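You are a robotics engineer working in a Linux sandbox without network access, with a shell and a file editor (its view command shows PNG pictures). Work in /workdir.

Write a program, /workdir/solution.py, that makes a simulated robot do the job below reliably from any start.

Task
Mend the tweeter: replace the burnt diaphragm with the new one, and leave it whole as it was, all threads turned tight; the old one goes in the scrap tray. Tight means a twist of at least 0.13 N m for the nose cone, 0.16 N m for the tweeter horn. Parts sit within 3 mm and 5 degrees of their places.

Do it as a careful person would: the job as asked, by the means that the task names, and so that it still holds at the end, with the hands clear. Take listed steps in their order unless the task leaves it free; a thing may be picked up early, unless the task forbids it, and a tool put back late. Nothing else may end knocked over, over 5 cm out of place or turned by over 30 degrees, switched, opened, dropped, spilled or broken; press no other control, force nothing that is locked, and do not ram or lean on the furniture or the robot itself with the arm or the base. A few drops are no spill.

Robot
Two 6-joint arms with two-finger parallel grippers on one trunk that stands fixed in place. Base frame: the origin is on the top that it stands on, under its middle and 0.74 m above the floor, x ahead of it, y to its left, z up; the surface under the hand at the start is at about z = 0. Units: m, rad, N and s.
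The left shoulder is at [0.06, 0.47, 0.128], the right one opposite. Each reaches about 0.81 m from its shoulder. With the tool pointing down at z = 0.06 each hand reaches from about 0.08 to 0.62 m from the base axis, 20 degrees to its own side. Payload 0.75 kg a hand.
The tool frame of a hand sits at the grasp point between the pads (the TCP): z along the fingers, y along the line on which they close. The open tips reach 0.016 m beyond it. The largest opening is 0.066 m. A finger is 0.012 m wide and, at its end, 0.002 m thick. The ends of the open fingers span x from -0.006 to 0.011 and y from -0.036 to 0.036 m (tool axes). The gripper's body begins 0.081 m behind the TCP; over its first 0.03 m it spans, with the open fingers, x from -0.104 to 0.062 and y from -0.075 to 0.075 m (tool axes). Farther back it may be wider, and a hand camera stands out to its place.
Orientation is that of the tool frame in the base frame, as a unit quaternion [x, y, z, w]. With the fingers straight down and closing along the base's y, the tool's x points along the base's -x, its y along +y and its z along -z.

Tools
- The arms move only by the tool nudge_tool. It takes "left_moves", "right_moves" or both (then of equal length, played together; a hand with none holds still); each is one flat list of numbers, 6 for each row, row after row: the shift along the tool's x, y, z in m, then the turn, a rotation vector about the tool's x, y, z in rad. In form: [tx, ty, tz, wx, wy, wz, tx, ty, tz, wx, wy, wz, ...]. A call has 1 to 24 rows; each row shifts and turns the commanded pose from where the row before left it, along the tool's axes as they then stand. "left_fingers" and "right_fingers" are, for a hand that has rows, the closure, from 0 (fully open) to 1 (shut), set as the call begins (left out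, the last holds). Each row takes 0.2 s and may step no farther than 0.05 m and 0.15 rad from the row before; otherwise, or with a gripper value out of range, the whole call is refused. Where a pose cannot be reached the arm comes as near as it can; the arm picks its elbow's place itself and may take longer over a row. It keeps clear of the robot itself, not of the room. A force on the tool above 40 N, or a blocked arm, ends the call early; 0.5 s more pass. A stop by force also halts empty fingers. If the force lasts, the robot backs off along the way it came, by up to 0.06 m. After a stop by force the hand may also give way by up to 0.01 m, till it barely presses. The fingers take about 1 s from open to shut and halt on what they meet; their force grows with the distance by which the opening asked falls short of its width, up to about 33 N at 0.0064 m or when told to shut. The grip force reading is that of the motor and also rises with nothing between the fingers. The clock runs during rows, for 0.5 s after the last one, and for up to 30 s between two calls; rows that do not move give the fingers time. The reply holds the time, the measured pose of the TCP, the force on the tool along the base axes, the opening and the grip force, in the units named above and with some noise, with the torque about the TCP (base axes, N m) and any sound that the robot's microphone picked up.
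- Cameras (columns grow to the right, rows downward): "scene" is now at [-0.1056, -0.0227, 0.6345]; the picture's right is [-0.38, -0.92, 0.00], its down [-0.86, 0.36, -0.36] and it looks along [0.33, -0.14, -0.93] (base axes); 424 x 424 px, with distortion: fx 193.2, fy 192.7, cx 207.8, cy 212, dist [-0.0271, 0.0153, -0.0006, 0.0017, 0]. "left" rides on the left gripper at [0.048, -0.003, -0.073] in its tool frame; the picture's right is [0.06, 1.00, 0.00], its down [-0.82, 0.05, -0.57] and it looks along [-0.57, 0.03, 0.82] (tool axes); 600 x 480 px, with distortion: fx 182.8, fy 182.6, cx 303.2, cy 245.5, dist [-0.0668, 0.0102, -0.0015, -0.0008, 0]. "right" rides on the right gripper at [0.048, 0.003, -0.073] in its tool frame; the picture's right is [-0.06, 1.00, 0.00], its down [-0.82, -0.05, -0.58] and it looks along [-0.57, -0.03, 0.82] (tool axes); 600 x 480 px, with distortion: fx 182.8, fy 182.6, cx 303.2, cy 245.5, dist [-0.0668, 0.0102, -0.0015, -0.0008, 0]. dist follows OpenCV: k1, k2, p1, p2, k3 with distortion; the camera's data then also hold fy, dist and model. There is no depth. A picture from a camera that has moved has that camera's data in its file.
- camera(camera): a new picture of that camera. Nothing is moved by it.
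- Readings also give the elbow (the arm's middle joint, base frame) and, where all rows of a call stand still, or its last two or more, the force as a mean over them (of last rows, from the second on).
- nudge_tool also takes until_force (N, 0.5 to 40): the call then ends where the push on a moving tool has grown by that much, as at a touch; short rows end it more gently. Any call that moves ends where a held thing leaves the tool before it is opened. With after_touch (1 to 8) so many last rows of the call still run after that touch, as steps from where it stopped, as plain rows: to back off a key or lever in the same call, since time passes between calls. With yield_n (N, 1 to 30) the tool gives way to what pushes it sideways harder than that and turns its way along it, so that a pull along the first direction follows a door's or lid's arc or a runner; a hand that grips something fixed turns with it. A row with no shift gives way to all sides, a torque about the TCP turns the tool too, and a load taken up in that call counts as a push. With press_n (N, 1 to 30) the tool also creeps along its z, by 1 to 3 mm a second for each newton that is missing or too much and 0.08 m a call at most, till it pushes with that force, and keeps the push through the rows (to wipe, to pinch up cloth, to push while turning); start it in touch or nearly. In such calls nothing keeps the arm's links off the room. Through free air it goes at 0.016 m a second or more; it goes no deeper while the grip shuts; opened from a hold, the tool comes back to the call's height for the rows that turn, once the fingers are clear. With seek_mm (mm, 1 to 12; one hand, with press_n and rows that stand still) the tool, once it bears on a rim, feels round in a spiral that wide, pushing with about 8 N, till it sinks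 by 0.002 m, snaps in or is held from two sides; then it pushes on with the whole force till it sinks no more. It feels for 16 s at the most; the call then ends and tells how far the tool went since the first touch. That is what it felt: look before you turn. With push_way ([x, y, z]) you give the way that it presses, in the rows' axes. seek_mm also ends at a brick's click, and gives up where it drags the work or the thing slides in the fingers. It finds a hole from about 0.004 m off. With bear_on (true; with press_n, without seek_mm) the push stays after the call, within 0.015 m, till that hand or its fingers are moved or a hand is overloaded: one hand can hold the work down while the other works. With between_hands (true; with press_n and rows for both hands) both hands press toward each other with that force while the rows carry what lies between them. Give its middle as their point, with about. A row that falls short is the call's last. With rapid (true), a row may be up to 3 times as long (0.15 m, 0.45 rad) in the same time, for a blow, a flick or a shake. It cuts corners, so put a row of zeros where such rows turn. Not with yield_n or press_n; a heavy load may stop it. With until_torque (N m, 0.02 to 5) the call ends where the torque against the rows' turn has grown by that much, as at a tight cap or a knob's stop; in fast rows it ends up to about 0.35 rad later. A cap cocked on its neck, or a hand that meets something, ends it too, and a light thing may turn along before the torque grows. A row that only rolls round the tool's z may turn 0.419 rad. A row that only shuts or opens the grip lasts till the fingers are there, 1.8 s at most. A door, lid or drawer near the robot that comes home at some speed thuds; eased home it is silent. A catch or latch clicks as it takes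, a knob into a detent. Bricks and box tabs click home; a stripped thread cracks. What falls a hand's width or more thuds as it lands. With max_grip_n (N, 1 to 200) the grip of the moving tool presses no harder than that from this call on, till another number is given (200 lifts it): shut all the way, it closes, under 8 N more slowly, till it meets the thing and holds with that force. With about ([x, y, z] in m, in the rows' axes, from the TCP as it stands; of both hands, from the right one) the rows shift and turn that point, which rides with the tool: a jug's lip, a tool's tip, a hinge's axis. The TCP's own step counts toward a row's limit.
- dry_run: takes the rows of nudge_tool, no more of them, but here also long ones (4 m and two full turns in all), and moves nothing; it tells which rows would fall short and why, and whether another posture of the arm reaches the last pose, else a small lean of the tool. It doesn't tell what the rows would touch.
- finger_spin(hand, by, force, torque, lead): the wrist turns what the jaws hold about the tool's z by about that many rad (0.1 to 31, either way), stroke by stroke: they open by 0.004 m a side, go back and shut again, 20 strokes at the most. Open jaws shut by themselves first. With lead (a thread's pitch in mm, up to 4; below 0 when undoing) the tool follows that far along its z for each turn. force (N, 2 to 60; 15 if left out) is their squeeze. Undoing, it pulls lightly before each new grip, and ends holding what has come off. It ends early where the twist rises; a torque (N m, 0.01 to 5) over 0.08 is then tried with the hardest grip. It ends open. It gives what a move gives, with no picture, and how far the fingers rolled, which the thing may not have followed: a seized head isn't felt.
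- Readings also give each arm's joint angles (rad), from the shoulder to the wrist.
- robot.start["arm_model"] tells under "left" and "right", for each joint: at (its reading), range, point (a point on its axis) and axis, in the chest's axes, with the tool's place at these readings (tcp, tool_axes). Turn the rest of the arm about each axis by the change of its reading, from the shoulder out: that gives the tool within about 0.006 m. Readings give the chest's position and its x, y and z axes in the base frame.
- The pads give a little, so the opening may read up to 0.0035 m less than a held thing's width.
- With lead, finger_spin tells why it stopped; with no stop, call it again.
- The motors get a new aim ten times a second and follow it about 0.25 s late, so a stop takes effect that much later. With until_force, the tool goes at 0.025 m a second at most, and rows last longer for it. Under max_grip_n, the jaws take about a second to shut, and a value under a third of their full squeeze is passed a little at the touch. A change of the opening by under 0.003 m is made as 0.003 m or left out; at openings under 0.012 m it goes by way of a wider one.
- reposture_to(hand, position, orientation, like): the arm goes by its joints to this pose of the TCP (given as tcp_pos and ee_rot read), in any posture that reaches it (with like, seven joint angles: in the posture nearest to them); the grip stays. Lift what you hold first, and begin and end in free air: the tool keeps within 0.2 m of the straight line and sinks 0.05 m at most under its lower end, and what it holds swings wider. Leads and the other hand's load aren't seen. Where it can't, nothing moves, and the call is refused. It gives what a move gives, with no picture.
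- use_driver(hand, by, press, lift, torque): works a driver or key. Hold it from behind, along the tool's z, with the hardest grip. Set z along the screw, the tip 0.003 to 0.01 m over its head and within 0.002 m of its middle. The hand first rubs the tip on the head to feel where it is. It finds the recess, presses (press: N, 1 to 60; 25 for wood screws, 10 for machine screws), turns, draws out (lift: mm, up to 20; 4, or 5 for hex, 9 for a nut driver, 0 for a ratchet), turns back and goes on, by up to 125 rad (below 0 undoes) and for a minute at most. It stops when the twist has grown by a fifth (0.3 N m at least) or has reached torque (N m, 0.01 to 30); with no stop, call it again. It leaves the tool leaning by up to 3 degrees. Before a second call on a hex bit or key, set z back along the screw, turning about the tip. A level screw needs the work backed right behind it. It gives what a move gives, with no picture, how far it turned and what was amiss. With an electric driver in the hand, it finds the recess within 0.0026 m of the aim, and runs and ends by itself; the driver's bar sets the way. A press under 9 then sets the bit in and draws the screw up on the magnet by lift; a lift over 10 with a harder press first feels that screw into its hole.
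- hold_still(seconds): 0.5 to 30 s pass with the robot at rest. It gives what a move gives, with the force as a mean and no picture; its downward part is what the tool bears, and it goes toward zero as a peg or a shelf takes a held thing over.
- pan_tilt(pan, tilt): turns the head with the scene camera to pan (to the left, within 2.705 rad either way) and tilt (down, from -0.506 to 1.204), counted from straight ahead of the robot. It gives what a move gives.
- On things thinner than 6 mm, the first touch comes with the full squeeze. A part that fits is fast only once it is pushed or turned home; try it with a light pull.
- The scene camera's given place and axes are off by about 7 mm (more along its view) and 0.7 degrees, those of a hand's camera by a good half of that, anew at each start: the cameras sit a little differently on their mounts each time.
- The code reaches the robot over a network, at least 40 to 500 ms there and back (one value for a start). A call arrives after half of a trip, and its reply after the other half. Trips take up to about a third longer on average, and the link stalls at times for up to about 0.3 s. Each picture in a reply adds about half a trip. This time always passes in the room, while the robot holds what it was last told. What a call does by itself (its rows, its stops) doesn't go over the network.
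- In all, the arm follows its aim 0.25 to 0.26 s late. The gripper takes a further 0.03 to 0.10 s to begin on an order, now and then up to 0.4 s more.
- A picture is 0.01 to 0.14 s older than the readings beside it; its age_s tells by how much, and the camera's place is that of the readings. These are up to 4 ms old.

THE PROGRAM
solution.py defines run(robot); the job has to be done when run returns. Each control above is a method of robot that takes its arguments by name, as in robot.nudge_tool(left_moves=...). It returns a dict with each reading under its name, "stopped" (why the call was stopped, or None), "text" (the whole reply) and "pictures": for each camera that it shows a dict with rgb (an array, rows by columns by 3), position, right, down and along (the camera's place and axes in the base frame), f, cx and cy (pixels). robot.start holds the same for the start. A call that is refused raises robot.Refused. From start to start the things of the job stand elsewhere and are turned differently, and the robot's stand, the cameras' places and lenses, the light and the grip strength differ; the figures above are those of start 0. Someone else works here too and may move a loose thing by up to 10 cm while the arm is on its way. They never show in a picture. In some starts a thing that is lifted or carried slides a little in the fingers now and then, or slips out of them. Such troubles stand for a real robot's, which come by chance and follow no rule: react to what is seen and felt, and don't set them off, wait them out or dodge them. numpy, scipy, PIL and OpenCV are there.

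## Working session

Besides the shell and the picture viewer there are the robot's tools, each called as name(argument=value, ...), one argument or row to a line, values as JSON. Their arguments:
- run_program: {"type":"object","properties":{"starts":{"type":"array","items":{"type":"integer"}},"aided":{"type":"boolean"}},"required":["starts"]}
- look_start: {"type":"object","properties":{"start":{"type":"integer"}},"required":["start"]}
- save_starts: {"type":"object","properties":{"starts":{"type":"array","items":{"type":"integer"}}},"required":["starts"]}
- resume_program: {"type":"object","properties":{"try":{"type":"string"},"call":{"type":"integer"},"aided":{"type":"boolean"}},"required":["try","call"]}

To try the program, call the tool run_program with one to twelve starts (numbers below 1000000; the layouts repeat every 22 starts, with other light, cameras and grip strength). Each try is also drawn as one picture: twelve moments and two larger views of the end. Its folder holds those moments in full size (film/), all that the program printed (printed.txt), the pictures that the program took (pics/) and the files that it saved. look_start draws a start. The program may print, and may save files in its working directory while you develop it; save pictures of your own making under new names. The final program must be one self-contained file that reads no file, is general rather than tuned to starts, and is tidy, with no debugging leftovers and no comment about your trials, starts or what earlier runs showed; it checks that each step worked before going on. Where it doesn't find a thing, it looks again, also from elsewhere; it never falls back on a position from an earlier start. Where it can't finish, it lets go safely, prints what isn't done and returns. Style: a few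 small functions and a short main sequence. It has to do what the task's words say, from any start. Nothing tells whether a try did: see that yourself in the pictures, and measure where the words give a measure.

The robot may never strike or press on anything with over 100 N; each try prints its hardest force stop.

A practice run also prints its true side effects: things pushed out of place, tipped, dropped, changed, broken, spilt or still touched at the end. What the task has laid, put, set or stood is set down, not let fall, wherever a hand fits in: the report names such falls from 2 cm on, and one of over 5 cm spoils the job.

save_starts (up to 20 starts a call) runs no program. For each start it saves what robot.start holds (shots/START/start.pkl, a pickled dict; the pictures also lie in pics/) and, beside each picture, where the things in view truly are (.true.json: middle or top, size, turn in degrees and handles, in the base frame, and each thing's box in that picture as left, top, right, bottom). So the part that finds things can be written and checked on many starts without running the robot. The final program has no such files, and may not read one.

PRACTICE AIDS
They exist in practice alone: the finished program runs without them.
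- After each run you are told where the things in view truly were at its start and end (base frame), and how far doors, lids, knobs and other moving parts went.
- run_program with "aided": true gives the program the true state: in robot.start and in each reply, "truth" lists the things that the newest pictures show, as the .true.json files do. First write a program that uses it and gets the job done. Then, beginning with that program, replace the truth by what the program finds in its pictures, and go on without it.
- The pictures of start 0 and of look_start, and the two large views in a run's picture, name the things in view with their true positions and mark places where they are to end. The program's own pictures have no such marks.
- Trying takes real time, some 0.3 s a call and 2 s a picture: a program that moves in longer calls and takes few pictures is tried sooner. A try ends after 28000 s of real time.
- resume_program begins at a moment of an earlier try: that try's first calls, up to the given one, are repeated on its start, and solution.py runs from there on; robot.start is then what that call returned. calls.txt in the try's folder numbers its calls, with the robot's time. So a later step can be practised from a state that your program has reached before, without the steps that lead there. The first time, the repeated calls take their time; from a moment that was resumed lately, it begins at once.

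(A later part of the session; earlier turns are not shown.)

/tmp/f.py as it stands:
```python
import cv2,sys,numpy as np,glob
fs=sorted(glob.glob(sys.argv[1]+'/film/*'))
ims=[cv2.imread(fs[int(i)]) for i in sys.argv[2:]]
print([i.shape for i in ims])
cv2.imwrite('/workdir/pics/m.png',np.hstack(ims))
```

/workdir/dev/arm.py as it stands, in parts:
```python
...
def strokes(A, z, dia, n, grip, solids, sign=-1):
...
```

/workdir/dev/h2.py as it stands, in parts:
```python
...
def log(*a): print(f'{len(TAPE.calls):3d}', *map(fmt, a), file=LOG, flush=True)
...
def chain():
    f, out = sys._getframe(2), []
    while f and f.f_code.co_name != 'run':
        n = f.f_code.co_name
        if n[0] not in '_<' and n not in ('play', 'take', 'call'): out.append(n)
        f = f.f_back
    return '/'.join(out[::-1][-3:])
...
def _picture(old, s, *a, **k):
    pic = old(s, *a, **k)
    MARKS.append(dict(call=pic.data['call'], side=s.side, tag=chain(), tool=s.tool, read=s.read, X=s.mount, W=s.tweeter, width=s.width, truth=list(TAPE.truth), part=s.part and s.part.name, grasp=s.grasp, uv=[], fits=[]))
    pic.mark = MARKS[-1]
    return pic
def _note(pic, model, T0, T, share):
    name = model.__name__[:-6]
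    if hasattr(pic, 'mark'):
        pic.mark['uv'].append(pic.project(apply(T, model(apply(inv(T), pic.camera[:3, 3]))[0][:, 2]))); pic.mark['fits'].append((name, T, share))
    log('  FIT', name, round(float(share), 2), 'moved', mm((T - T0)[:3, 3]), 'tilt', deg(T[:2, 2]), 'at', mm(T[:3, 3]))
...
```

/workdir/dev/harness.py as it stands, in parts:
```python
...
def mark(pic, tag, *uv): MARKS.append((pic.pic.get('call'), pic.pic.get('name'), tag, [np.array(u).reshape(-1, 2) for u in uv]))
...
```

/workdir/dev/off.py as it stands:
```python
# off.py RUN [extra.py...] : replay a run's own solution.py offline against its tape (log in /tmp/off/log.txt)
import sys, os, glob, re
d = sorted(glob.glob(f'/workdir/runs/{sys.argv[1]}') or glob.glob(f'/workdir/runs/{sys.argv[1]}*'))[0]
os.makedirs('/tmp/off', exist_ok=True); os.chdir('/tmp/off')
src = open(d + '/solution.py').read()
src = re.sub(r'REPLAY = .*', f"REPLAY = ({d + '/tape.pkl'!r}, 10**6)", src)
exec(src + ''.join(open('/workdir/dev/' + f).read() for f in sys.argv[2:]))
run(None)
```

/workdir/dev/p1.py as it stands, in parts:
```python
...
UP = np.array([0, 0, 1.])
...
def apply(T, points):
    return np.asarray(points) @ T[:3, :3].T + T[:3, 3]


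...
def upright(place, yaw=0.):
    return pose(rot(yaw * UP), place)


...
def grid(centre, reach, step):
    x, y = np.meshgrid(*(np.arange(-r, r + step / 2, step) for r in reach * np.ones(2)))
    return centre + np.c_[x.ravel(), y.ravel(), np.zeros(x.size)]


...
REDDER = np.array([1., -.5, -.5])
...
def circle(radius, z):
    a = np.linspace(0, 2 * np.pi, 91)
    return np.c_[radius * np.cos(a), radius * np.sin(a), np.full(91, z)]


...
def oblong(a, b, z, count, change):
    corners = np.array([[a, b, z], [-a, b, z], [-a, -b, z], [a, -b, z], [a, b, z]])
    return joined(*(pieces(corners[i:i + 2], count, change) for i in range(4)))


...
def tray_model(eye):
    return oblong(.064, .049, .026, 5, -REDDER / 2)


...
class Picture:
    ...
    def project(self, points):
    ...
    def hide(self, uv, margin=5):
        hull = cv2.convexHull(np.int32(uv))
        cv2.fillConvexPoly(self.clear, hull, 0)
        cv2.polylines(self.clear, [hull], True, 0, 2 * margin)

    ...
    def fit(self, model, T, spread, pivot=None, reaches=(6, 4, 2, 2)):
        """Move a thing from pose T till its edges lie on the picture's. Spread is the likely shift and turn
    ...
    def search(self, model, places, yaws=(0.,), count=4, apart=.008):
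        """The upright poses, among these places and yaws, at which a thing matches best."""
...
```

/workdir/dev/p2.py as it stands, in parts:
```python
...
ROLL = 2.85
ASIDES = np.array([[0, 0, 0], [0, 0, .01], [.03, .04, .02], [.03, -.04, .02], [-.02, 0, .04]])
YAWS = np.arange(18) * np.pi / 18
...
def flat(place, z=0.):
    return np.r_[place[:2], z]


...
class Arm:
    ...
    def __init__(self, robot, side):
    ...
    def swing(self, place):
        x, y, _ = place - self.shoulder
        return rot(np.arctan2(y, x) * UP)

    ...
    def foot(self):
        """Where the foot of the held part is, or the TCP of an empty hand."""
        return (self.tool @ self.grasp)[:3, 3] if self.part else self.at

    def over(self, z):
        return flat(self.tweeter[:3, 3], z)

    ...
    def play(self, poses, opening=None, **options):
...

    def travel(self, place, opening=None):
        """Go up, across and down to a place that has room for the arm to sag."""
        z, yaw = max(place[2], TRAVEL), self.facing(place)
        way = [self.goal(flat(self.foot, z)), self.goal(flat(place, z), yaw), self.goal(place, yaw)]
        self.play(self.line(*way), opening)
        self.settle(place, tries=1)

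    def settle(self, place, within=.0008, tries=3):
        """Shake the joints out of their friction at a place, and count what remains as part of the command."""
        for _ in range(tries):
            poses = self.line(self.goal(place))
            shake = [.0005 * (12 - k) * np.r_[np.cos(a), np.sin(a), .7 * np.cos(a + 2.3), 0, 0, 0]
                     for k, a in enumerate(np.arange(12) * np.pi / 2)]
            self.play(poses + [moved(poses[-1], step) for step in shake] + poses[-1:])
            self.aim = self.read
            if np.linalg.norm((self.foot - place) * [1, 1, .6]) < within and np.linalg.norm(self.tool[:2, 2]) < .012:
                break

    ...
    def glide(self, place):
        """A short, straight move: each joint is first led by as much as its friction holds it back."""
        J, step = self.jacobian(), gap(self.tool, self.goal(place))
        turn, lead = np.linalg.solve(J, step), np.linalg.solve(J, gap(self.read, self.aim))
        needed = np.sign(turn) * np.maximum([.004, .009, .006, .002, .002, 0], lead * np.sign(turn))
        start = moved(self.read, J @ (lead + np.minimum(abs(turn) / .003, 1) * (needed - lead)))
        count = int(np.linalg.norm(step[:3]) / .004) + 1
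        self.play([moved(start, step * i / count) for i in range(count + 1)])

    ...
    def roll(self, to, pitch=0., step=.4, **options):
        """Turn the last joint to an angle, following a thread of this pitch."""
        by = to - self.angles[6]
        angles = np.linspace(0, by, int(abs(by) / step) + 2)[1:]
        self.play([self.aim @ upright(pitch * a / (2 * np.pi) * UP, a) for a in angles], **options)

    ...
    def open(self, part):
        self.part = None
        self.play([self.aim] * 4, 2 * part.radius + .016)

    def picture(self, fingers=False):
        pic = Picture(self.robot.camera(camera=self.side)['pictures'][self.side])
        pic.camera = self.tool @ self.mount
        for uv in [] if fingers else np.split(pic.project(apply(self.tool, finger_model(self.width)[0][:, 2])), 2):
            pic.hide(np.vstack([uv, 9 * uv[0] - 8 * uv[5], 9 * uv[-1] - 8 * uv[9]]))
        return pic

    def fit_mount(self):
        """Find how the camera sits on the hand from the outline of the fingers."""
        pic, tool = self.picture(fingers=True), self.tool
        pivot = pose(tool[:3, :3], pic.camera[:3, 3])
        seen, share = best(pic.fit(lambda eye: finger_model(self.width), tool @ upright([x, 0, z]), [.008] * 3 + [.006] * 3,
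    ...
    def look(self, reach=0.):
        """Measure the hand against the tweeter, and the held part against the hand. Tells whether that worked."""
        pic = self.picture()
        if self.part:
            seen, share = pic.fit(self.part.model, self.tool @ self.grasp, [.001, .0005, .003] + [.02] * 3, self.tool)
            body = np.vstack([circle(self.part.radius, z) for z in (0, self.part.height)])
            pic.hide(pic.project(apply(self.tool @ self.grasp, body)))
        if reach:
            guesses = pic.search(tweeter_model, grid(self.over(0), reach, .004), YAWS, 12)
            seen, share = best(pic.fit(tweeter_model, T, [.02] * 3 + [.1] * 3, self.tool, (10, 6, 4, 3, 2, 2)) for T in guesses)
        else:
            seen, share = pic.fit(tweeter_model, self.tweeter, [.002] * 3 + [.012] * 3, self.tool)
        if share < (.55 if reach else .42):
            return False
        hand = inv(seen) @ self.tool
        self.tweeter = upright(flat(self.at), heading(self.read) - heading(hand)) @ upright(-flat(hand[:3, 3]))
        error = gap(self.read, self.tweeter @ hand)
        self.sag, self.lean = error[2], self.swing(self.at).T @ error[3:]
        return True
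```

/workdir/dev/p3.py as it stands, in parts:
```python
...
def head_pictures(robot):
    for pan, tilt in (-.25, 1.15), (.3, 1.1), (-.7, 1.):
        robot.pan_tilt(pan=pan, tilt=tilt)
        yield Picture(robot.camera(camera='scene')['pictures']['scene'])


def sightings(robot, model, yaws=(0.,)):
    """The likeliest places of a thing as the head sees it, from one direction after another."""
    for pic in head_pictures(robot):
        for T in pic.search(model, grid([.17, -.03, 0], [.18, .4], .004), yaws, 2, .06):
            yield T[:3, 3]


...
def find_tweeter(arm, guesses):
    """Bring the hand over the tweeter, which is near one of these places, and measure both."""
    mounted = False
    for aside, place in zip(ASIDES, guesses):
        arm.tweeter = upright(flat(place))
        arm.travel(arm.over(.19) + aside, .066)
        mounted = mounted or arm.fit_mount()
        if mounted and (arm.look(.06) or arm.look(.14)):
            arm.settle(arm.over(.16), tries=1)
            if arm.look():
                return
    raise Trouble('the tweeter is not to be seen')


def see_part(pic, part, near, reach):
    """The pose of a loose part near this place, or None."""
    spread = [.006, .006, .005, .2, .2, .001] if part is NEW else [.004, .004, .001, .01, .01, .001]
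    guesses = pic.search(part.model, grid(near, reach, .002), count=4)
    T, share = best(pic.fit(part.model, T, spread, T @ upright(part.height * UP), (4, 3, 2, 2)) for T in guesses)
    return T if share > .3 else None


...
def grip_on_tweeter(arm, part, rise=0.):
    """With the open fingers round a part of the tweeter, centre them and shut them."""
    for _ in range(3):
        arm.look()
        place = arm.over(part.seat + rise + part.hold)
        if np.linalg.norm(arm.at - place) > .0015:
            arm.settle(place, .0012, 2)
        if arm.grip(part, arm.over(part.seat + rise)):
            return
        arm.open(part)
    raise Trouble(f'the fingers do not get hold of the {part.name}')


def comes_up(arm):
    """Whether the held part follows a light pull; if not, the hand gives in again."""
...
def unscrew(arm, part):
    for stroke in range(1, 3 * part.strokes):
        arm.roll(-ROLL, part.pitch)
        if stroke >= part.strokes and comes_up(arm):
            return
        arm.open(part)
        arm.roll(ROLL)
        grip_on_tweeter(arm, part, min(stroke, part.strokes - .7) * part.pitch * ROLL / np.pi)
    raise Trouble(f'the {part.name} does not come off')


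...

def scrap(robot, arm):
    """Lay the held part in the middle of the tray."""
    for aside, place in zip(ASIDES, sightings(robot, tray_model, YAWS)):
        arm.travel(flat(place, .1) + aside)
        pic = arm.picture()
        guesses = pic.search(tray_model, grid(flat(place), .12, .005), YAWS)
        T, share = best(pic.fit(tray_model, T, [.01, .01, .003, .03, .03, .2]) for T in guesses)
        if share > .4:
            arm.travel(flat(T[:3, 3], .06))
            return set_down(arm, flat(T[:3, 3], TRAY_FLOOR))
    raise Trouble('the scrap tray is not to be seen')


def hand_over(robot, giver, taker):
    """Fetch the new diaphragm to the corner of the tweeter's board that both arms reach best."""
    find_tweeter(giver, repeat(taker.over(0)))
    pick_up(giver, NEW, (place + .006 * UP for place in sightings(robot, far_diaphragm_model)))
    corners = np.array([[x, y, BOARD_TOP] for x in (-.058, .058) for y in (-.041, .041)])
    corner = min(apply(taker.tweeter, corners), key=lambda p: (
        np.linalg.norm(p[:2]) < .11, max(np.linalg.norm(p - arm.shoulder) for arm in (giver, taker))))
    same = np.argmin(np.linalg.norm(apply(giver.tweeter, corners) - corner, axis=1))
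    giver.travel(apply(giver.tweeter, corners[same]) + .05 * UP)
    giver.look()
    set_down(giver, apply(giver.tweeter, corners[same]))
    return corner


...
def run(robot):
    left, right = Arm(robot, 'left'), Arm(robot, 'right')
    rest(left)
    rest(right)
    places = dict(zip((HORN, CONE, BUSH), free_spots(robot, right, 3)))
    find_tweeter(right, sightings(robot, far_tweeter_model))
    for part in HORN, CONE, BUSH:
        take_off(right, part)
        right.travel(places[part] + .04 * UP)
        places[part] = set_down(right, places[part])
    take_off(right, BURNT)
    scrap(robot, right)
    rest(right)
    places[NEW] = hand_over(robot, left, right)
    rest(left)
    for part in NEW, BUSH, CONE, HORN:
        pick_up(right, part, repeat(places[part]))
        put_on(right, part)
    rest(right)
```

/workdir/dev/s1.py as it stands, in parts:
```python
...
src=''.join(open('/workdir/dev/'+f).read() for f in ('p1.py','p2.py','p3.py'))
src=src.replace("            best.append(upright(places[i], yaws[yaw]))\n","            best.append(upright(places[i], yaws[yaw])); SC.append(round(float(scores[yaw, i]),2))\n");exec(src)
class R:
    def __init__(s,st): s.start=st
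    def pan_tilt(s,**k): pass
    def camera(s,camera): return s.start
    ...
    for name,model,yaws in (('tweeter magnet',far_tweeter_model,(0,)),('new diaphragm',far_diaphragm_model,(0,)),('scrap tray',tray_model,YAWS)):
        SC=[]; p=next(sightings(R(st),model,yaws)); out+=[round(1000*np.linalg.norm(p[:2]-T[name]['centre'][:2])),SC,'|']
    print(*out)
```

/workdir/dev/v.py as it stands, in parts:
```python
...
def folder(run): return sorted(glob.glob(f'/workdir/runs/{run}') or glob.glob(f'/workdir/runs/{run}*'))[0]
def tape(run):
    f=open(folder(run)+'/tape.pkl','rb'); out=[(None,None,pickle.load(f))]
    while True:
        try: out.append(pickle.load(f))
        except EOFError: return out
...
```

View /workdir/pics/m.png

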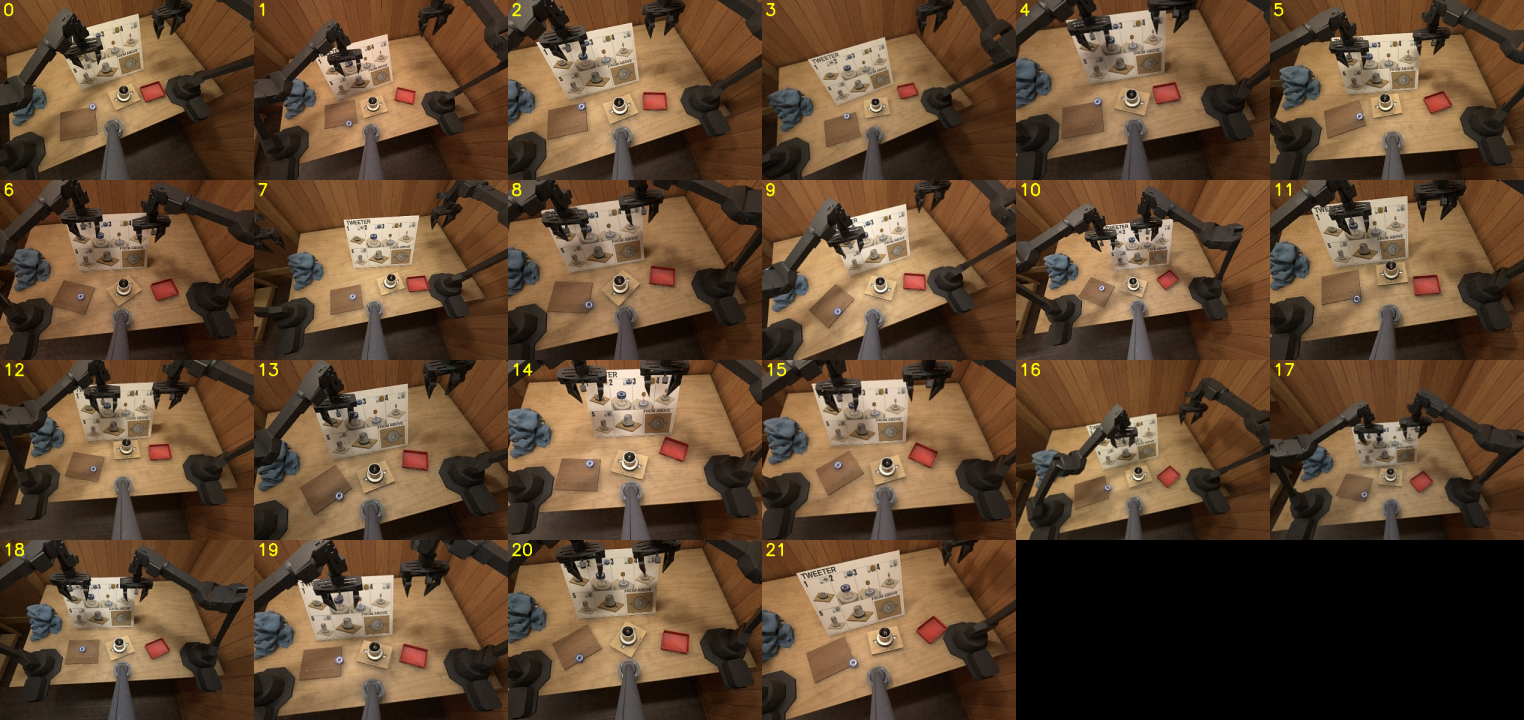

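```bash
cd /workdir/dev
python3 - <<'E'
import re
def sub(f,a,b):
    s=open(f).read(); assert s.count(a)==1,(f,a,s.count(a)); open(f,'w').write(s.replace(a,b))
sub('p1.py',"oblong(.064, .049, .026, 5, -REDDER / 2)","oblong(.0635, .0485, .028, 7, -REDDER)")
sub('p2.py',"np.maximum([.004, .009, .006, .002, .002, 0]","np.maximum([.004, .012, .008, .003, .003, 0]")
sub('p2.py',"ASIDES = np.array([[0, 0, 0], [0, 0, .01], [.03, .04, .02], [.03, -.04, .02], [-.02, 0, .04]])","ASIDES = np.array([[0, 0, 0], [0, 0, .01], [0, .025, .02], [0, -.025, .02], [0, 0, .04]])")
sub('p2.py',"""            pic.hide(np.vstack([uv, 9 * uv[0] - 8 * uv[5], 9 * uv[-1] - 8 * uv[9]]))
        return pic
""","""            pic.hide(np.vstack([uv, 9 * uv[0] - 8 * uv[5], 9 * uv[-1] - 8 * uv[9]]))
        if self.part:
            seen, share = pic.fit(self.part.model, self.tool @ self.grasp, [.001, .0005, .003] + [.02] * 3, self.tool)
            body = np.vstack([circle(self.part.radius, z) for z in (0, self.part.height)])
            pic.hide(pic.project(apply(self.tool @ self.grasp, body)))
        return pic
""")
sub('p2.py',"""        if self.part:
            seen, share = pic.fit(self.part.model, self.tool @ self.grasp, [.001, .0005, .003] + [.02] * 3, self.tool)
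            body = np.vstack([circle(self.part.radius, z) for z in (0, self.part.height)])
            pic.hide(pic.project(apply(self.tool @ self.grasp, body)))
        if reach:""","""        if reach:""")
sub('p2.py',"""    def settle(self, place, within""","""    def viewpoints(self, guesses, height):
        \"\"\"Go over one guessed place after another, from a little more to the side each time.\"\"\"
        for aside, place in zip(ASIDES, guesses):
            self.travel(flat(place, height) + self.swing(place) @ aside)
            yield place

    def settle(self, place, within""")
sub('p2.py',"""    def travel(self, place, opening=None):""","""    def travel(self, place, opening=None):""")
sub('p3.py',"""def sightings(robot, model, yaws=(0.,)):
    \"\"\"The likeliest places of a thing as the head sees it, from one direction after another.\"\"\"
    for pic in head_pictures(robot):
        for T in pic.search(model, grid([.17, -.03, 0], [.18, .4], .004), yaws, 2, .06):
            yield T[:3, 3]
""","""def sightings(arm, model, yaws=(0.,)):
    \"\"\"The likeliest place of a thing within the arm's reach as the head sees it, from one direction after another.\"\"\"
    places = grid([.15, 0, 0], [.16, .44], .004)
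    places = places[abs(np.linalg.norm(places - arm.shoulder, axis=1) - .35) < .21]
    while True:
        for pic in head_pictures(arm.robot):
            yield pic.search(model, places, yaws, 1)[0][:3, 3]
""")
sub('p3.py',"""    for aside, place in zip(ASIDES, guesses):
        arm.tweeter = upright(flat(place))
        arm.travel(arm.over(.19) + aside, .066)
""","""    for place in arm.viewpoints(guesses, .19):
        arm.tweeter = upright(flat(place))
""")
sub('p3.py',"""    arm.look()
    aim, z = arm.aim, arm.foot[2]
    arm.glide(arm.over(z + .008))
    arm.look()
    if arm.foot[2] > z + .004:
        return True
    arm.play([aim])
    return False
""","""    arm.look()
    z, read = arm.foot[2], arm.read[2, 3]
    for _ in range(2):
        arm.glide(arm.over(z + .007))
        arm.look()
        if arm.foot[2] > z + .0022:
            return True
        if arm.read[2, 3] > read + .002:
            break
    arm.glide(arm.over(z - .001))
    return False
""")
sub('p3.py',"""        arm.roll(-ROLL, part.pitch)
        if stroke >= part.strokes and comes_up(arm):
            return
""","""        if stroke < part.strokes:
            arm.roll(-ROLL, part.pitch)
        else:
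            arm.roll(-ROLL, part.pitch, until_torque=.2)
            if comes_up(arm):
                return
""")
sub('p3.py',"""    for aside, place in zip(ASIDES, guesses):
        arm.travel(place + aside + (part.height + .07) * UP, 2 * part.radius + .016)
        pic = arm.picture()
""","""    arm.open(part)
    for place in arm.viewpoints(guesses, part.height + .08):
        pic = arm.picture()
""")
sub('p3.py',"""def scrap(robot, arm):""","""def scrap(arm):""")
sub('p3.py',"""    for aside, place in zip(ASIDES, sightings(robot, tray_model, YAWS)):
        arm.travel(flat(place, .1) + aside)
""","""    for place in arm.viewpoints(sightings(arm, tray_model, YAWS), .1):
""")
sub('p3.py',"[.01, .01, .003, .03, .03, .2]) for T in guesses)\n        if share > .4:\n            arm.travel(flat(T[:3, 3], .06))","[.01, .01, .003, .03, .03, .2], None, (10, 6, 4, 2, 2)) for T in guesses)\n        if share > .35:\n            arm.settle(flat(T[:3, 3], .06), tries=1)")
sub('p3.py',"def hand_over(robot, giver, taker):","def hand_over(giver, taker):")
sub('p3.py',"sightings(robot, far_diaphragm_model)","sightings(giver, far_diaphragm_model)")
sub('p3.py',"sightings(robot, far_tweeter_model)","sightings(right, far_tweeter_model)")
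sub('p3.py',"scrap(robot, right)","scrap(right)")
sub('p3.py',"hand_over(robot, left, right)","hand_over(left, right)")
sub('h2.py',"""    pic = old(s, *a, **k)
    MARKS.append(dict(call=pic.data['call'], side=s.side, tag=chain(), tool=s.tool, read=s.read, X=s.mount, W=s.tweeter, width=s.width, truth=list(TAPE.truth), part=s.part and s.part.name, grasp=s.grasp, uv=[], fits=[]))
    pic.mark = MARKS[-1]
    return pic
""","""    MARKS.append(dict(call=len(TAPE.calls) + 1, side=s.side, tag=chain(), tool=s.tool, read=s.read, X=s.mount, W=s.tweeter, width=s.width, part=s.part and s.part.name, grasp=s.grasp, uv=[], fits=[]))
    pic = old(s, *a, **k); MARKS[-1]['truth'] = list(TAPE.truth)
    return pic
""")
sub('h2.py',"""    if hasattr(pic, 'mark'):
        pic.mark['uv']""","""    if MARKS and MARKS[-1]['call'] == pic.data['call']:
        pic.mark = MARKS[-1]
        pic.mark['uv']""")
sub('s1.py',"    def __init__(s,st): s.start=st\n","    def __init__(s,st,y): s.start=st; s.robot=s; s.shoulder=np.array([.06,y,0])\n")
sub('s1.py',"R(st),model","R(st,.47 if 'new' in name else -.47),model")
sub('s1.py',"exec(src)","exec(src.replace('yaws, 1)[0]','yaws, 2, .06)[0]'))")
E
time python3 s1.py $(seq 0 23); cd ..; python3 dev/b2.py; sed -n '/^def grip_on/,/^def comes/p' dev/p3.py >/dev/null
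```

```text
0 6 [0.68, 0.18] | 8 [0.4, 0.2] | 1 [0.64, 0.24] |
1 1 [0.67, 0.18] | 7 [0.35, 0.2] | 7 [0.65, 0.24] |
2 4 [0.69, 0.16] | 10 [0.36, 0.13] | 7 [0.62, 0.21] |
3 9 [0.67, 0.18] | 14 [0.32, 0.19] | 16 [0.6, 0.2] |
4 8 [0.7, 0.15] | 6 [0.37, 0.18] | 6 [0.54, 0.19] |
5 8 [0.59, 0.17] | 11 [0.35, 0.19] | 5 [0.62, 0.2] |
6 8 [0.58, 0.16] | 8 [0.34, 0.19] | 3 [0.57, 0.22] |
7 9 [0.7, 0.18] | 2 [0.37, 0.21] | 12 [0.53, 0.22] |
8 10 [0.66, 0.13] | 6 [0.32, 0.17] | 10 [0.46, 0.17] |
9 17 [0.68, 0.17] | 18 [0.39, 0.21] | 11 [0.58, 0.19] |
10 8 [0.62, 0.16] | 15 [0.38, 0.21] | 14 [0.71, 0.24] |
11 8 [0.58, 0.15] | 6 [0.33, 0.19] | 4 [0.48, 0.19] |
12 8 [0.58, 0.19] | 8 [0.32, 0.2] | 1 [0.58, 0.2] |
13 11 [0.68, 0.15] | 6 [0.33, 0.18] | 14 [0.45, 0.19] |
14 5 [0.71, 0.15] | 3 [0.38, 0.2] | 12 [0.56, 0.18] |
15 7 [0.67, 0.16] | 10 [0.36, 0.15] | 14 [0.45, 0.17] |
16 4 [0.62, 0.14] | 3 [0.33, 0.14] | 7 [0.64, 0.19] |
17 12 [0.56, 0.17] | 11 [0.27, 0.12] | 16 [0.63, 0.2] |
18 19 [0.7, 0.17] | 21 [0.4, 0.13] | 16 [0.58, 0.2] |
19 9 [0.64, 0.13] | 13 [0.32, 0.13] | 15 [0.56, 0.17] |
20 6 [0.64, 0.15] | 4 [0.4, 0.19] | 4 [0.6, 0.2] |
21 4 [0.62, 0.15] | 7 [0.32, 0.19] | 8 [0.53, 0.22] |
22 10 [0.65, 0.16] | 12 [0.35, 0.2] | 17 [0.66, 0.22] |
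23 8 [0.64, 0.14] | 7 [0.23, 0.18] | 11 [0.57, 0.2] |
real	0m40.997s
user	0m39.906s
sys	0m1.213s
```

run_program(
  starts=[1,10,21,11,8,7],
  aided=true,
)

```text
start 1: the program ran to its end; ended at 825 s after 363 calls; force stops 0; side effects: none; picture: runs/021_start1/film.png
truly, at the start (base frame, m): tweeter magnet middle [0.163, -0.052, 0.037], turned -88.0 degrees; new diaphragm middle [0.089, 0.118, 0.016], turned 59.0 degrees; brass bush middle [0.163, -0.052, 0.06], turned -88.0 degrees; nose cone middle [0.163, -0.052, 0.082], turned -88.0 degrees; tweeter horn middle [0.163, -0.052, 0.067], turned -88.0 degrees; burnt diaphragm middle [0.163, -0.052, 0.047], turned -88.0 degrees; scrap top [0.18, -0.279, 0.004], turned -121.0 degrees; tweeter leaflet middle [0.393, -0.022, 0.133], turned -83.0 degrees; peg board middle [0.171, 0.165, 0.008], turned -94.0 degrees; scrap tray middle [0.18, -0.279, 0.014], turned -121.0 degrees; blue t-shirt middle [0.367, 0.428, 0.044], its own corners (two of the hem, then the upper outer ends) [[0.359, 0.522, 0.003], [0.386, 0.418, 0.002], [0.239, 0.509, 0.012], [0.427, 0.497, 0.001]], the middle of its top edge [0.336, 0.318, 0.005], 12% lying open
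truly, at the end (base frame, m): tweeter magnet middle [0.152, -0.071, 0.037], turned -89.0 degrees; new diaphragm middle [0.152, -0.07, 0.047], turned -40.0 degrees; nose cone middle [0.152, -0.071, 0.082], turned 69.0 degrees; tweeter horn middle [0.152, -0.071, 0.067], turned 135.0 degrees; burnt diaphragm middle [0.179, -0.278, 0.012], turned -10.0 degrees; scrap top [0.18, -0.279, 0.004], turned -121.0 degrees; blue t-shirt middle [0.367, 0.428, 0.044], its own corners (two of the hem, then the upper outer ends) [[0.359, 0.522, 0.003], [0.386, 0.418, 0.002], [0.239, 0.509, 0.012], [0.427, 0.497, 0.001]], the middle of its top edge [0.336, 0.318, 0.005], 12% lying open; scrap tray middle [0.18, -0.279, 0.014], turned -121.0 degrees; peg board middle [0.171, 0.165, 0.008], turned -94.0 degrees; tweeter leaflet middle [0.393, -0.022, 0.133], turned -83.0 degrees

start 10: the program ran to its end; ended at 98 s after 50 calls; force stops 0; side effects: none; picture: runs/021_start10/film.png
truly, at the start (base frame, m): tweeter magnet middle [0.16, 0.009, 0.037], turned -116.0 degrees; new diaphragm middle [0.172, 0.23, 0.016], turned 23.0 degrees; nose cone middle [0.16, 0.009, 0.082], turned -116.0 degrees; tweeter horn middle [0.16, 0.009, 0.067], turned -116.0 degrees; scrap top [0.175, -0.236, 0.004], turned -62.0 degrees; tweeter leaflet middle [0.404, -0.069, 0.133], turned -91.0 degrees; peg board middle [0.16, 0.269, 0.008], turned -120.0 degrees; scrap tray middle [0.175, -0.236, 0.014], turned -62.0 degrees; blue t-shirt middle [0.367, 0.528, 0.044], its own corners (two of the hem, then the upper outer ends) [[0.359, 0.622, 0.003], [0.386, 0.518, 0.002], [0.239, 0.609, 0.012], [0.427, 0.597, 0.001]], the middle of its top edge [0.336, 0.418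, 0.005], 12% lying open
truly, at the end (base frame, m): tweeter magnet middle [0.159, 0.008, 0.037], turned -115.0 degrees; new diaphragm middle [0.172, 0.23, 0.016], turned 23.0 degrees; nose cone middle [0.159, 0.008, 0.082], turned -115.0 degrees; tweeter horn middle [0.159, 0.008, 0.072], turned 100.0 degrees; burnt diaphragm middle [0.159, 0.008, 0.047], turned -115.0 degrees; scrap top [0.175, -0.236, 0.004], turned -62.0 degrees; blue t-shirt middle [0.367, 0.528, 0.044], its own corners (two of the hem, then the upper outer ends) [[0.359, 0.622, 0.003], [0.386, 0.518, 0.002], [0.239, 0.609, 0.012], [0.427, 0.597, 0.001]], the middle of its top edge [0.336, 0.418, 0.005], 12% lying open; tweeter leaflet middle [0.404, -0.069, 0.133], turned -91.0 degrees; scrap tray middle [0.175, -0.236, 0.014], turned -62.0 degrees; peg board middle [0.16, 0.269, 0.008], turned -120.0 degrees
) for i in range(count + 1)])
    ~~~~~~~~~^^^^^^^^^^^^^^^^^^^^^^^^^^^^^^^^^^^^^^^^^^^^^^^^^^^^^^^^^^^^
  File "solution.py", line 353, in play
    raise Trouble(self.stopped)
<run_path>.Trouble: stopped in row 1 (right hand): the held thing left the tool; the commanded pose is now the measured one

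start 21: the program ran to its end; ended at 793 s after 361 calls; force stops 0; side effects: none; picture: runs/021_start21/film.png
truly, at the start (base frame, m): tweeter magnet middle [0.175, -0.08, 0.037], turned -92.0 degrees; new diaphragm middle [0.101, 0.094, 0.016], turned 29.0 degrees; nose cone middle [0.175, -0.08, 0.082], turned -92.0 degrees; tweeter horn middle [0.175, -0.08, 0.067], turned -92.0 degrees; scrap top [0.163, -0.326, 0.004], turned -67.0 degrees; blue t-shirt middle [0.368, 0.478, 0.044], its own corners (two of the hem, then the upper outer ends) [[0.36, 0.572, 0.003], [0.386, 0.468, 0.002], [0.239, 0.559, 0.012], [0.427, 0.547, 0.001]], the middle of its top edge [0.336, 0.368, 0.005], 12% lying open; scrap tray middle [0.163, -0.326, 0.014], turned -67.0 degrees; peg board middle [0.157, 0.199, 0.008], turned -80.0 degrees
truly, at the end (base frame, m): tweeter magnet middle [0.174, -0.093, 0.037], turned -106.0 degrees; new diaphragm middle [0.174, -0.093, 0.047], turned -54.0 degrees; nose cone middle [0.174, -0.093, 0.082], turned 89.0 degrees; tweeter horn middle [0.174, -0.093, 0.067], turned 120.0 degrees; burnt diaphragm middle [0.161, -0.328, 0.012], turned -15.0 degrees; scrap top [0.163, -0.326, 0.004], turned -67.0 degrees; blue t-shirt middle [0.368, 0.478, 0.044], its own corners (two of the hem, then the upper outer ends) [[0.36, 0.572, 0.003], [0.386, 0.468, 0.002], [0.239, 0.559, 0.012], [0.427, 0.547, 0.001]], the middle of its top edge [0.336, 0.368, 0.005], 12% lying open; scrap tray middle [0.163, -0.326, 0.014], turned -67.0 degrees; peg board middle [0.157, 0.199, 0.008], turned -80.0 degrees

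start 11: the program ran to its end; ended at 817 s after 374 calls; force stops 0; side effects: none; picture: runs/021_start11/film.png
truly, at the start (base frame, m): tweeter magnet middle [0.222, -0.039, 0.037], turned -91.0 degrees; new diaphragm middle [0.104, 0.151, 0.013], turned 0.0 degrees; nose cone middle [0.222, -0.039, 0.082], turned -91.0 degrees; tweeter horn middle [0.222, -0.039, 0.067], turned -91.0 degrees; burnt diaphragm middle [0.222, -0.039, 0.047], turned -91.0 degrees; scrap top [0.128, -0.205, 0.004], turned -94.0 degrees; tweeter leaflet middle [0.405, 0.062, 0.133], turned -90.0 degrees; peg board middle [0.189, 0.236, 0.008], turned -86.0 degrees; scrap tray middle [0.128, -0.205, 0.014], turned -94.0 degrees
truly, at the end (base frame, m): tweeter magnet middle [0.22, -0.054, 0.037], turned -95.0 degrees; new diaphragm middle [0.22, -0.054, 0.047], turned -62.0 degrees; nose cone middle [0.22, -0.054, 0.082], turned 14.0 degrees; tweeter horn middle [0.22, -0.054, 0.067], turned 134.0 degrees; burnt diaphragm middle [0.13, -0.203, 0.012], turned -138.0 degrees; scrap top [0.128, -0.205, 0.004], turned -94.0 degrees; blue t-shirt middle [0.367, 0.528, 0.044], its own corners (two of the hem, then the upper outer ends) [[0.359, 0.622, 0.003], [0.386, 0.518, 0.002], [0.239, 0.609, 0.012], [0.427, 0.597, 0.001]], the middle of its top edge [0.336, 0.418, 0.005], 12% lying open; peg board middle [0.189, 0.236, 0.008], turned -86.0 degrees; scrap tray middle [0.128, -0.205, 0.014], turned -94.0 degrees; tweeter leaflet middle [0.405, 0.062, 0.133], turned -90.0 degrees

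start 8: the program ran to its end; ended at 836 s after 373 calls; force stops 0; side effects: none; picture: runs/021_start8/film.png
truly, at the start (base frame, m): tweeter magnet middle [0.156, -0.005, 0.037], turned -54.0 degrees; new diaphragm middle [0.096, 0.162, 0.014], turned -38.0 degrees; nose cone middle [0.156, -0.005, 0.082], turned -54.0 degrees; tweeter horn middle [0.156, -0.005, 0.067], turned -54.0 degrees; scrap top [0.169, -0.228, 0.004], turned -110.0 degrees; tweeter leaflet middle [0.393, 0.044, 0.133], turned -91.0 degrees; peg board middle [0.162, 0.252, 0.008], turned -104.0 degrees; scrap tray middle [0.169, -0.228, 0.014], turned -110.0 degrees; blue t-shirt middle [0.368, 0.528, 0.044], its own corners (two of the hem, then the upper outer ends) [[0.36, 0.622, 0.003], [0.386, 0.518, 0.002], [0.239, 0.609, 0.012], [0.427, 0.597, 0.001]], the middle of its top edge [0.336, 0.418, 0.005], 12% lying open
truly, at the end (base frame, m): tweeter magnet middle [0.152, -0.024, 0.037], turned -63.0 degrees; new diaphragm middle [0.152, -0.023, 0.047], turned -115.0 degrees; nose cone middle [0.152, -0.024, 0.082], turned 124.0 degrees; tweeter horn middle [0.152, -0.024, 0.067], turned 125.0 degrees; burnt diaphragm middle [0.168, -0.224, 0.012], turned 18.0 degrees; scrap top [0.169, -0.228, 0.004], turned -110.0 degrees; blue t-shirt middle [0.368, 0.528, 0.044], its own corners (two of the hem, then the upper outer ends) [[0.36, 0.622, 0.003], [0.386, 0.518, 0.002], [0.239, 0.609, 0.012], [0.427, 0.597, 0.001]], the middle of its top edge [0.336, 0.418, 0.005], 12% lying open; peg board middle [0.162, 0.252, 0.008], turned -104.0 degrees; scrap tray middle [0.169, -0.228, 0.014], turned -110.0 degrees; tweeter leaflet middle [0.394, 0.068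, 0.133], turned -89.0 degrees

start 7: the program ran to its end; ended at 482 s after 263 calls; force stops 0; side effects: none; picture: runs/021_start7/film.png
truly, at the start (base frame, m): tweeter magnet middle [0.152, -0.129, 0.037], turned -82.0 degrees; new diaphragm middle [0.104, 0.121, 0.016], turned -163.0 degrees; nose cone middle [0.152, -0.129, 0.082], turned -82.0 degrees; tweeter horn middle [0.152, -0.129, 0.067], turned -82.0 degrees; scrap top [0.115, -0.304, 0.004], turned -94.0 degrees; blue t-shirt middle [0.368, 0.428, 0.044], its own corners (two of the hem, then the upper outer ends) [[0.36, 0.522, 0.003], [0.386, 0.418, 0.002], [0.239, 0.509, 0.012], [0.427, 0.497, 0.001]], the middle of its top edge [0.336, 0.318, 0.005], 12% lying open; tweeter leaflet middle [0.392, -0.12, 0.133], turned -97.0 degrees; scrap tray middle [0.115, -0.304, 0.014], turned -94.0 degrees
truly, at the end (base frame, m): tweeter magnet middle [0.151, -0.132, 0.037], turned -82.0 degrees; new diaphragm middle [0.1, -0.074, 0.023], turned 110.0 degrees; brass bush middle [0.301, -0.541, 0.006], turned -57.0 degrees; nose cone middle [0.396, -0.489, 0.016], turned -136.0 degrees; tweeter horn middle [0.315, -0.45, 0.027], turned -96.0 degrees; burnt diaphragm middle [0.112, -0.304, 0.012], turned 26.0 degrees; scrap top [0.115, -0.303, 0.004], turned -94.0 degrees; scrap tray middle [0.115, -0.303, 0.014], turned -94.0 degrees; tweeter leaflet middle [0.397, -0.123, 0.133], turned -95.0 degrees; peg board middle [0.103, 0.167, 0.008], turned -89.0 degrees
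^
  File "solution.py", line 748, in run
    pick_up(right, part, repeat(places[part]))
    ~~~~~~~^^^^^^^^^^^^^^^^^^^^^^^^^^^^^^^^^^^
  File "solution.py", line 634, in pick_up
    raise Trouble(f'the {part.name} could not be picked up')
<run_path>.Trouble: the new diaphragm could not be picked up
```

```bash
cd /workdir/dev; cat > mv.py <<'E'
# mv.py RUN... : calls in which the tweeter, leaflet, tray or peg board moved
from v import *
import re
for run in sys.argv[1:]:
    C=tape(run); L={}
    for l in open(folder(run)+'/log.txt'):
        m=re.match(r'\s*(\d+) (\S+)',l)
        if m and m[2] not in('FIT','LOOK'): L.setdefault(int(m[1]),m[2])
    last={}; out=[]
    for i,(n,kw,r) in enumerate(C):
        for t in r.get('truth') or []:
            if not any(k in t['name'] for k in('magnet','leaflet','tray','peg','shirt')): continue
            p=np.r_[t['centre'],t['yaw']]; k=t['name']
            if k in last:
                d=p-last[k]; d[3]=(d[3]+180)%360-180
                if np.linalg.norm(d[:3])>.0025 or abs(d[3])>2.5:
                    out.append(f"{i} {L.get(i,'pic')[-26:]} {k[-7:]} {np.round(d*[1e3,1e3,1e3,1]).astype(int)}"); last[k]=p
            else: last[k]=p
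    print(run,*out,sep='\n   ')
E
python3 mv.py 021_start1 021_start21 021_start11 021_start8 021_start7; tail -n 28 ../runs/021_start10/log.txt | head -12 | cut -c1-250
```

```text
 43   FIT tweeter 0.89 moved [-0.3 0.2 -0.1] tilt [-0.1 -0.1] at [163.1 2.8 -0.1]
 43   LOOK take_off/unscrew/comes_up True tweeter moved [-0.5 0.1] yaw 63.1 sag -3.1 lean [0 -1.3] foot [0.2 0 44.7] TRUE horn [0 1 45] y219 t1 my-115
 44 unscrew/comes_up/glide t90 r foot [-0.5 -0.8 49.2] lag [-0.6 -2.4 -10.6] tilt [-0.3 -0.4] q6 -2.847 F [0.6 1.2 -5.9] Tz -0.05 w 55.7 32.7 TRUE horn [-1 0 49] y219 t0 my-115  
 45   FIT horn 0.53 moved [-1 -0.4 -1.4] tilt [1.4 1.2] at [161.3 1.4 47.8]
 45   FIT tweeter 0.9 moved [0.1 0 0.2] tilt [0.1 0.1] at [162.9 2.6 0.2]
 45   LOOK take_off/unscrew/comes_up True tweeter moved [0.2 0.1] yaw 63.1 sag -3.3 lean [-0.1 -1.4] foot [-0.7 -0.8 49] TRUE horn [-1 0 49] y219 t0 my-115
 46 take_off/glide t92 r foot [-0.1 -0.1 61.5] lag [-1.1 -1.9 -10.4] tilt [0.1 -0.2] q6 -2.847 F [1 0.2 -4.5] Tz -0.01 w 55.7 32.7 TRUE horn [0 1 62] y219 t1 my-115  
 47 take_off/glide t94 r foot [0.4 0.1 73.3] lag [-0.9 -1.4 -11.3] tilt [0.1 -0.2] q6 -2.847 F [0.7 1.1 -6.2] Tz -0.05 w 55.7 32.8 TRUE horn [0 1 74] y219 t1 my-115  
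 48 take_off/glide t95 r foot [-0.5 0.4 86.5] lag [-1.3 -1.2 -11] tilt [-0.2 0.3] q6 -2.847 F [-0.7 0.4 -4.4] Tz -0.04 w 55.7 33.3 TRUE horn [-1 1 87] y219 t1 my-115  
 49 take_off/glide t97 r foot [0 1.2 101.3] lag [-1.2 -0.4 -8.1] tilt [0 0.5] q6 -2.847 F [0.8 0.5 -3.4] Tz 0 w 52.2 0.1 TRUE horn [0 0 45] y215 t0 my-115  
 50 take_off/glide t98 r foot [-0.1 0.3 103.9] lag [0 0 0] tilt [0 0.3] q6 -2.847 F [0.2 -0.1 0.3] Tz 0.03 w 0 25.9 TRUE horn [0 0 45] y215 t0 my-115 STOP stopped in row 1 (right hand): the held thing left the tool; the commanded pose is now the meas
Traceback (most recent call last):Traceback (most recent call last):
  File "/workdir/dev/mv.py", line 13, in <module>
    p=np.r_[t['centre'],t['yaw']]; k=t['name']
                        ~^^^^^^^
KeyError: 'yaw'
```

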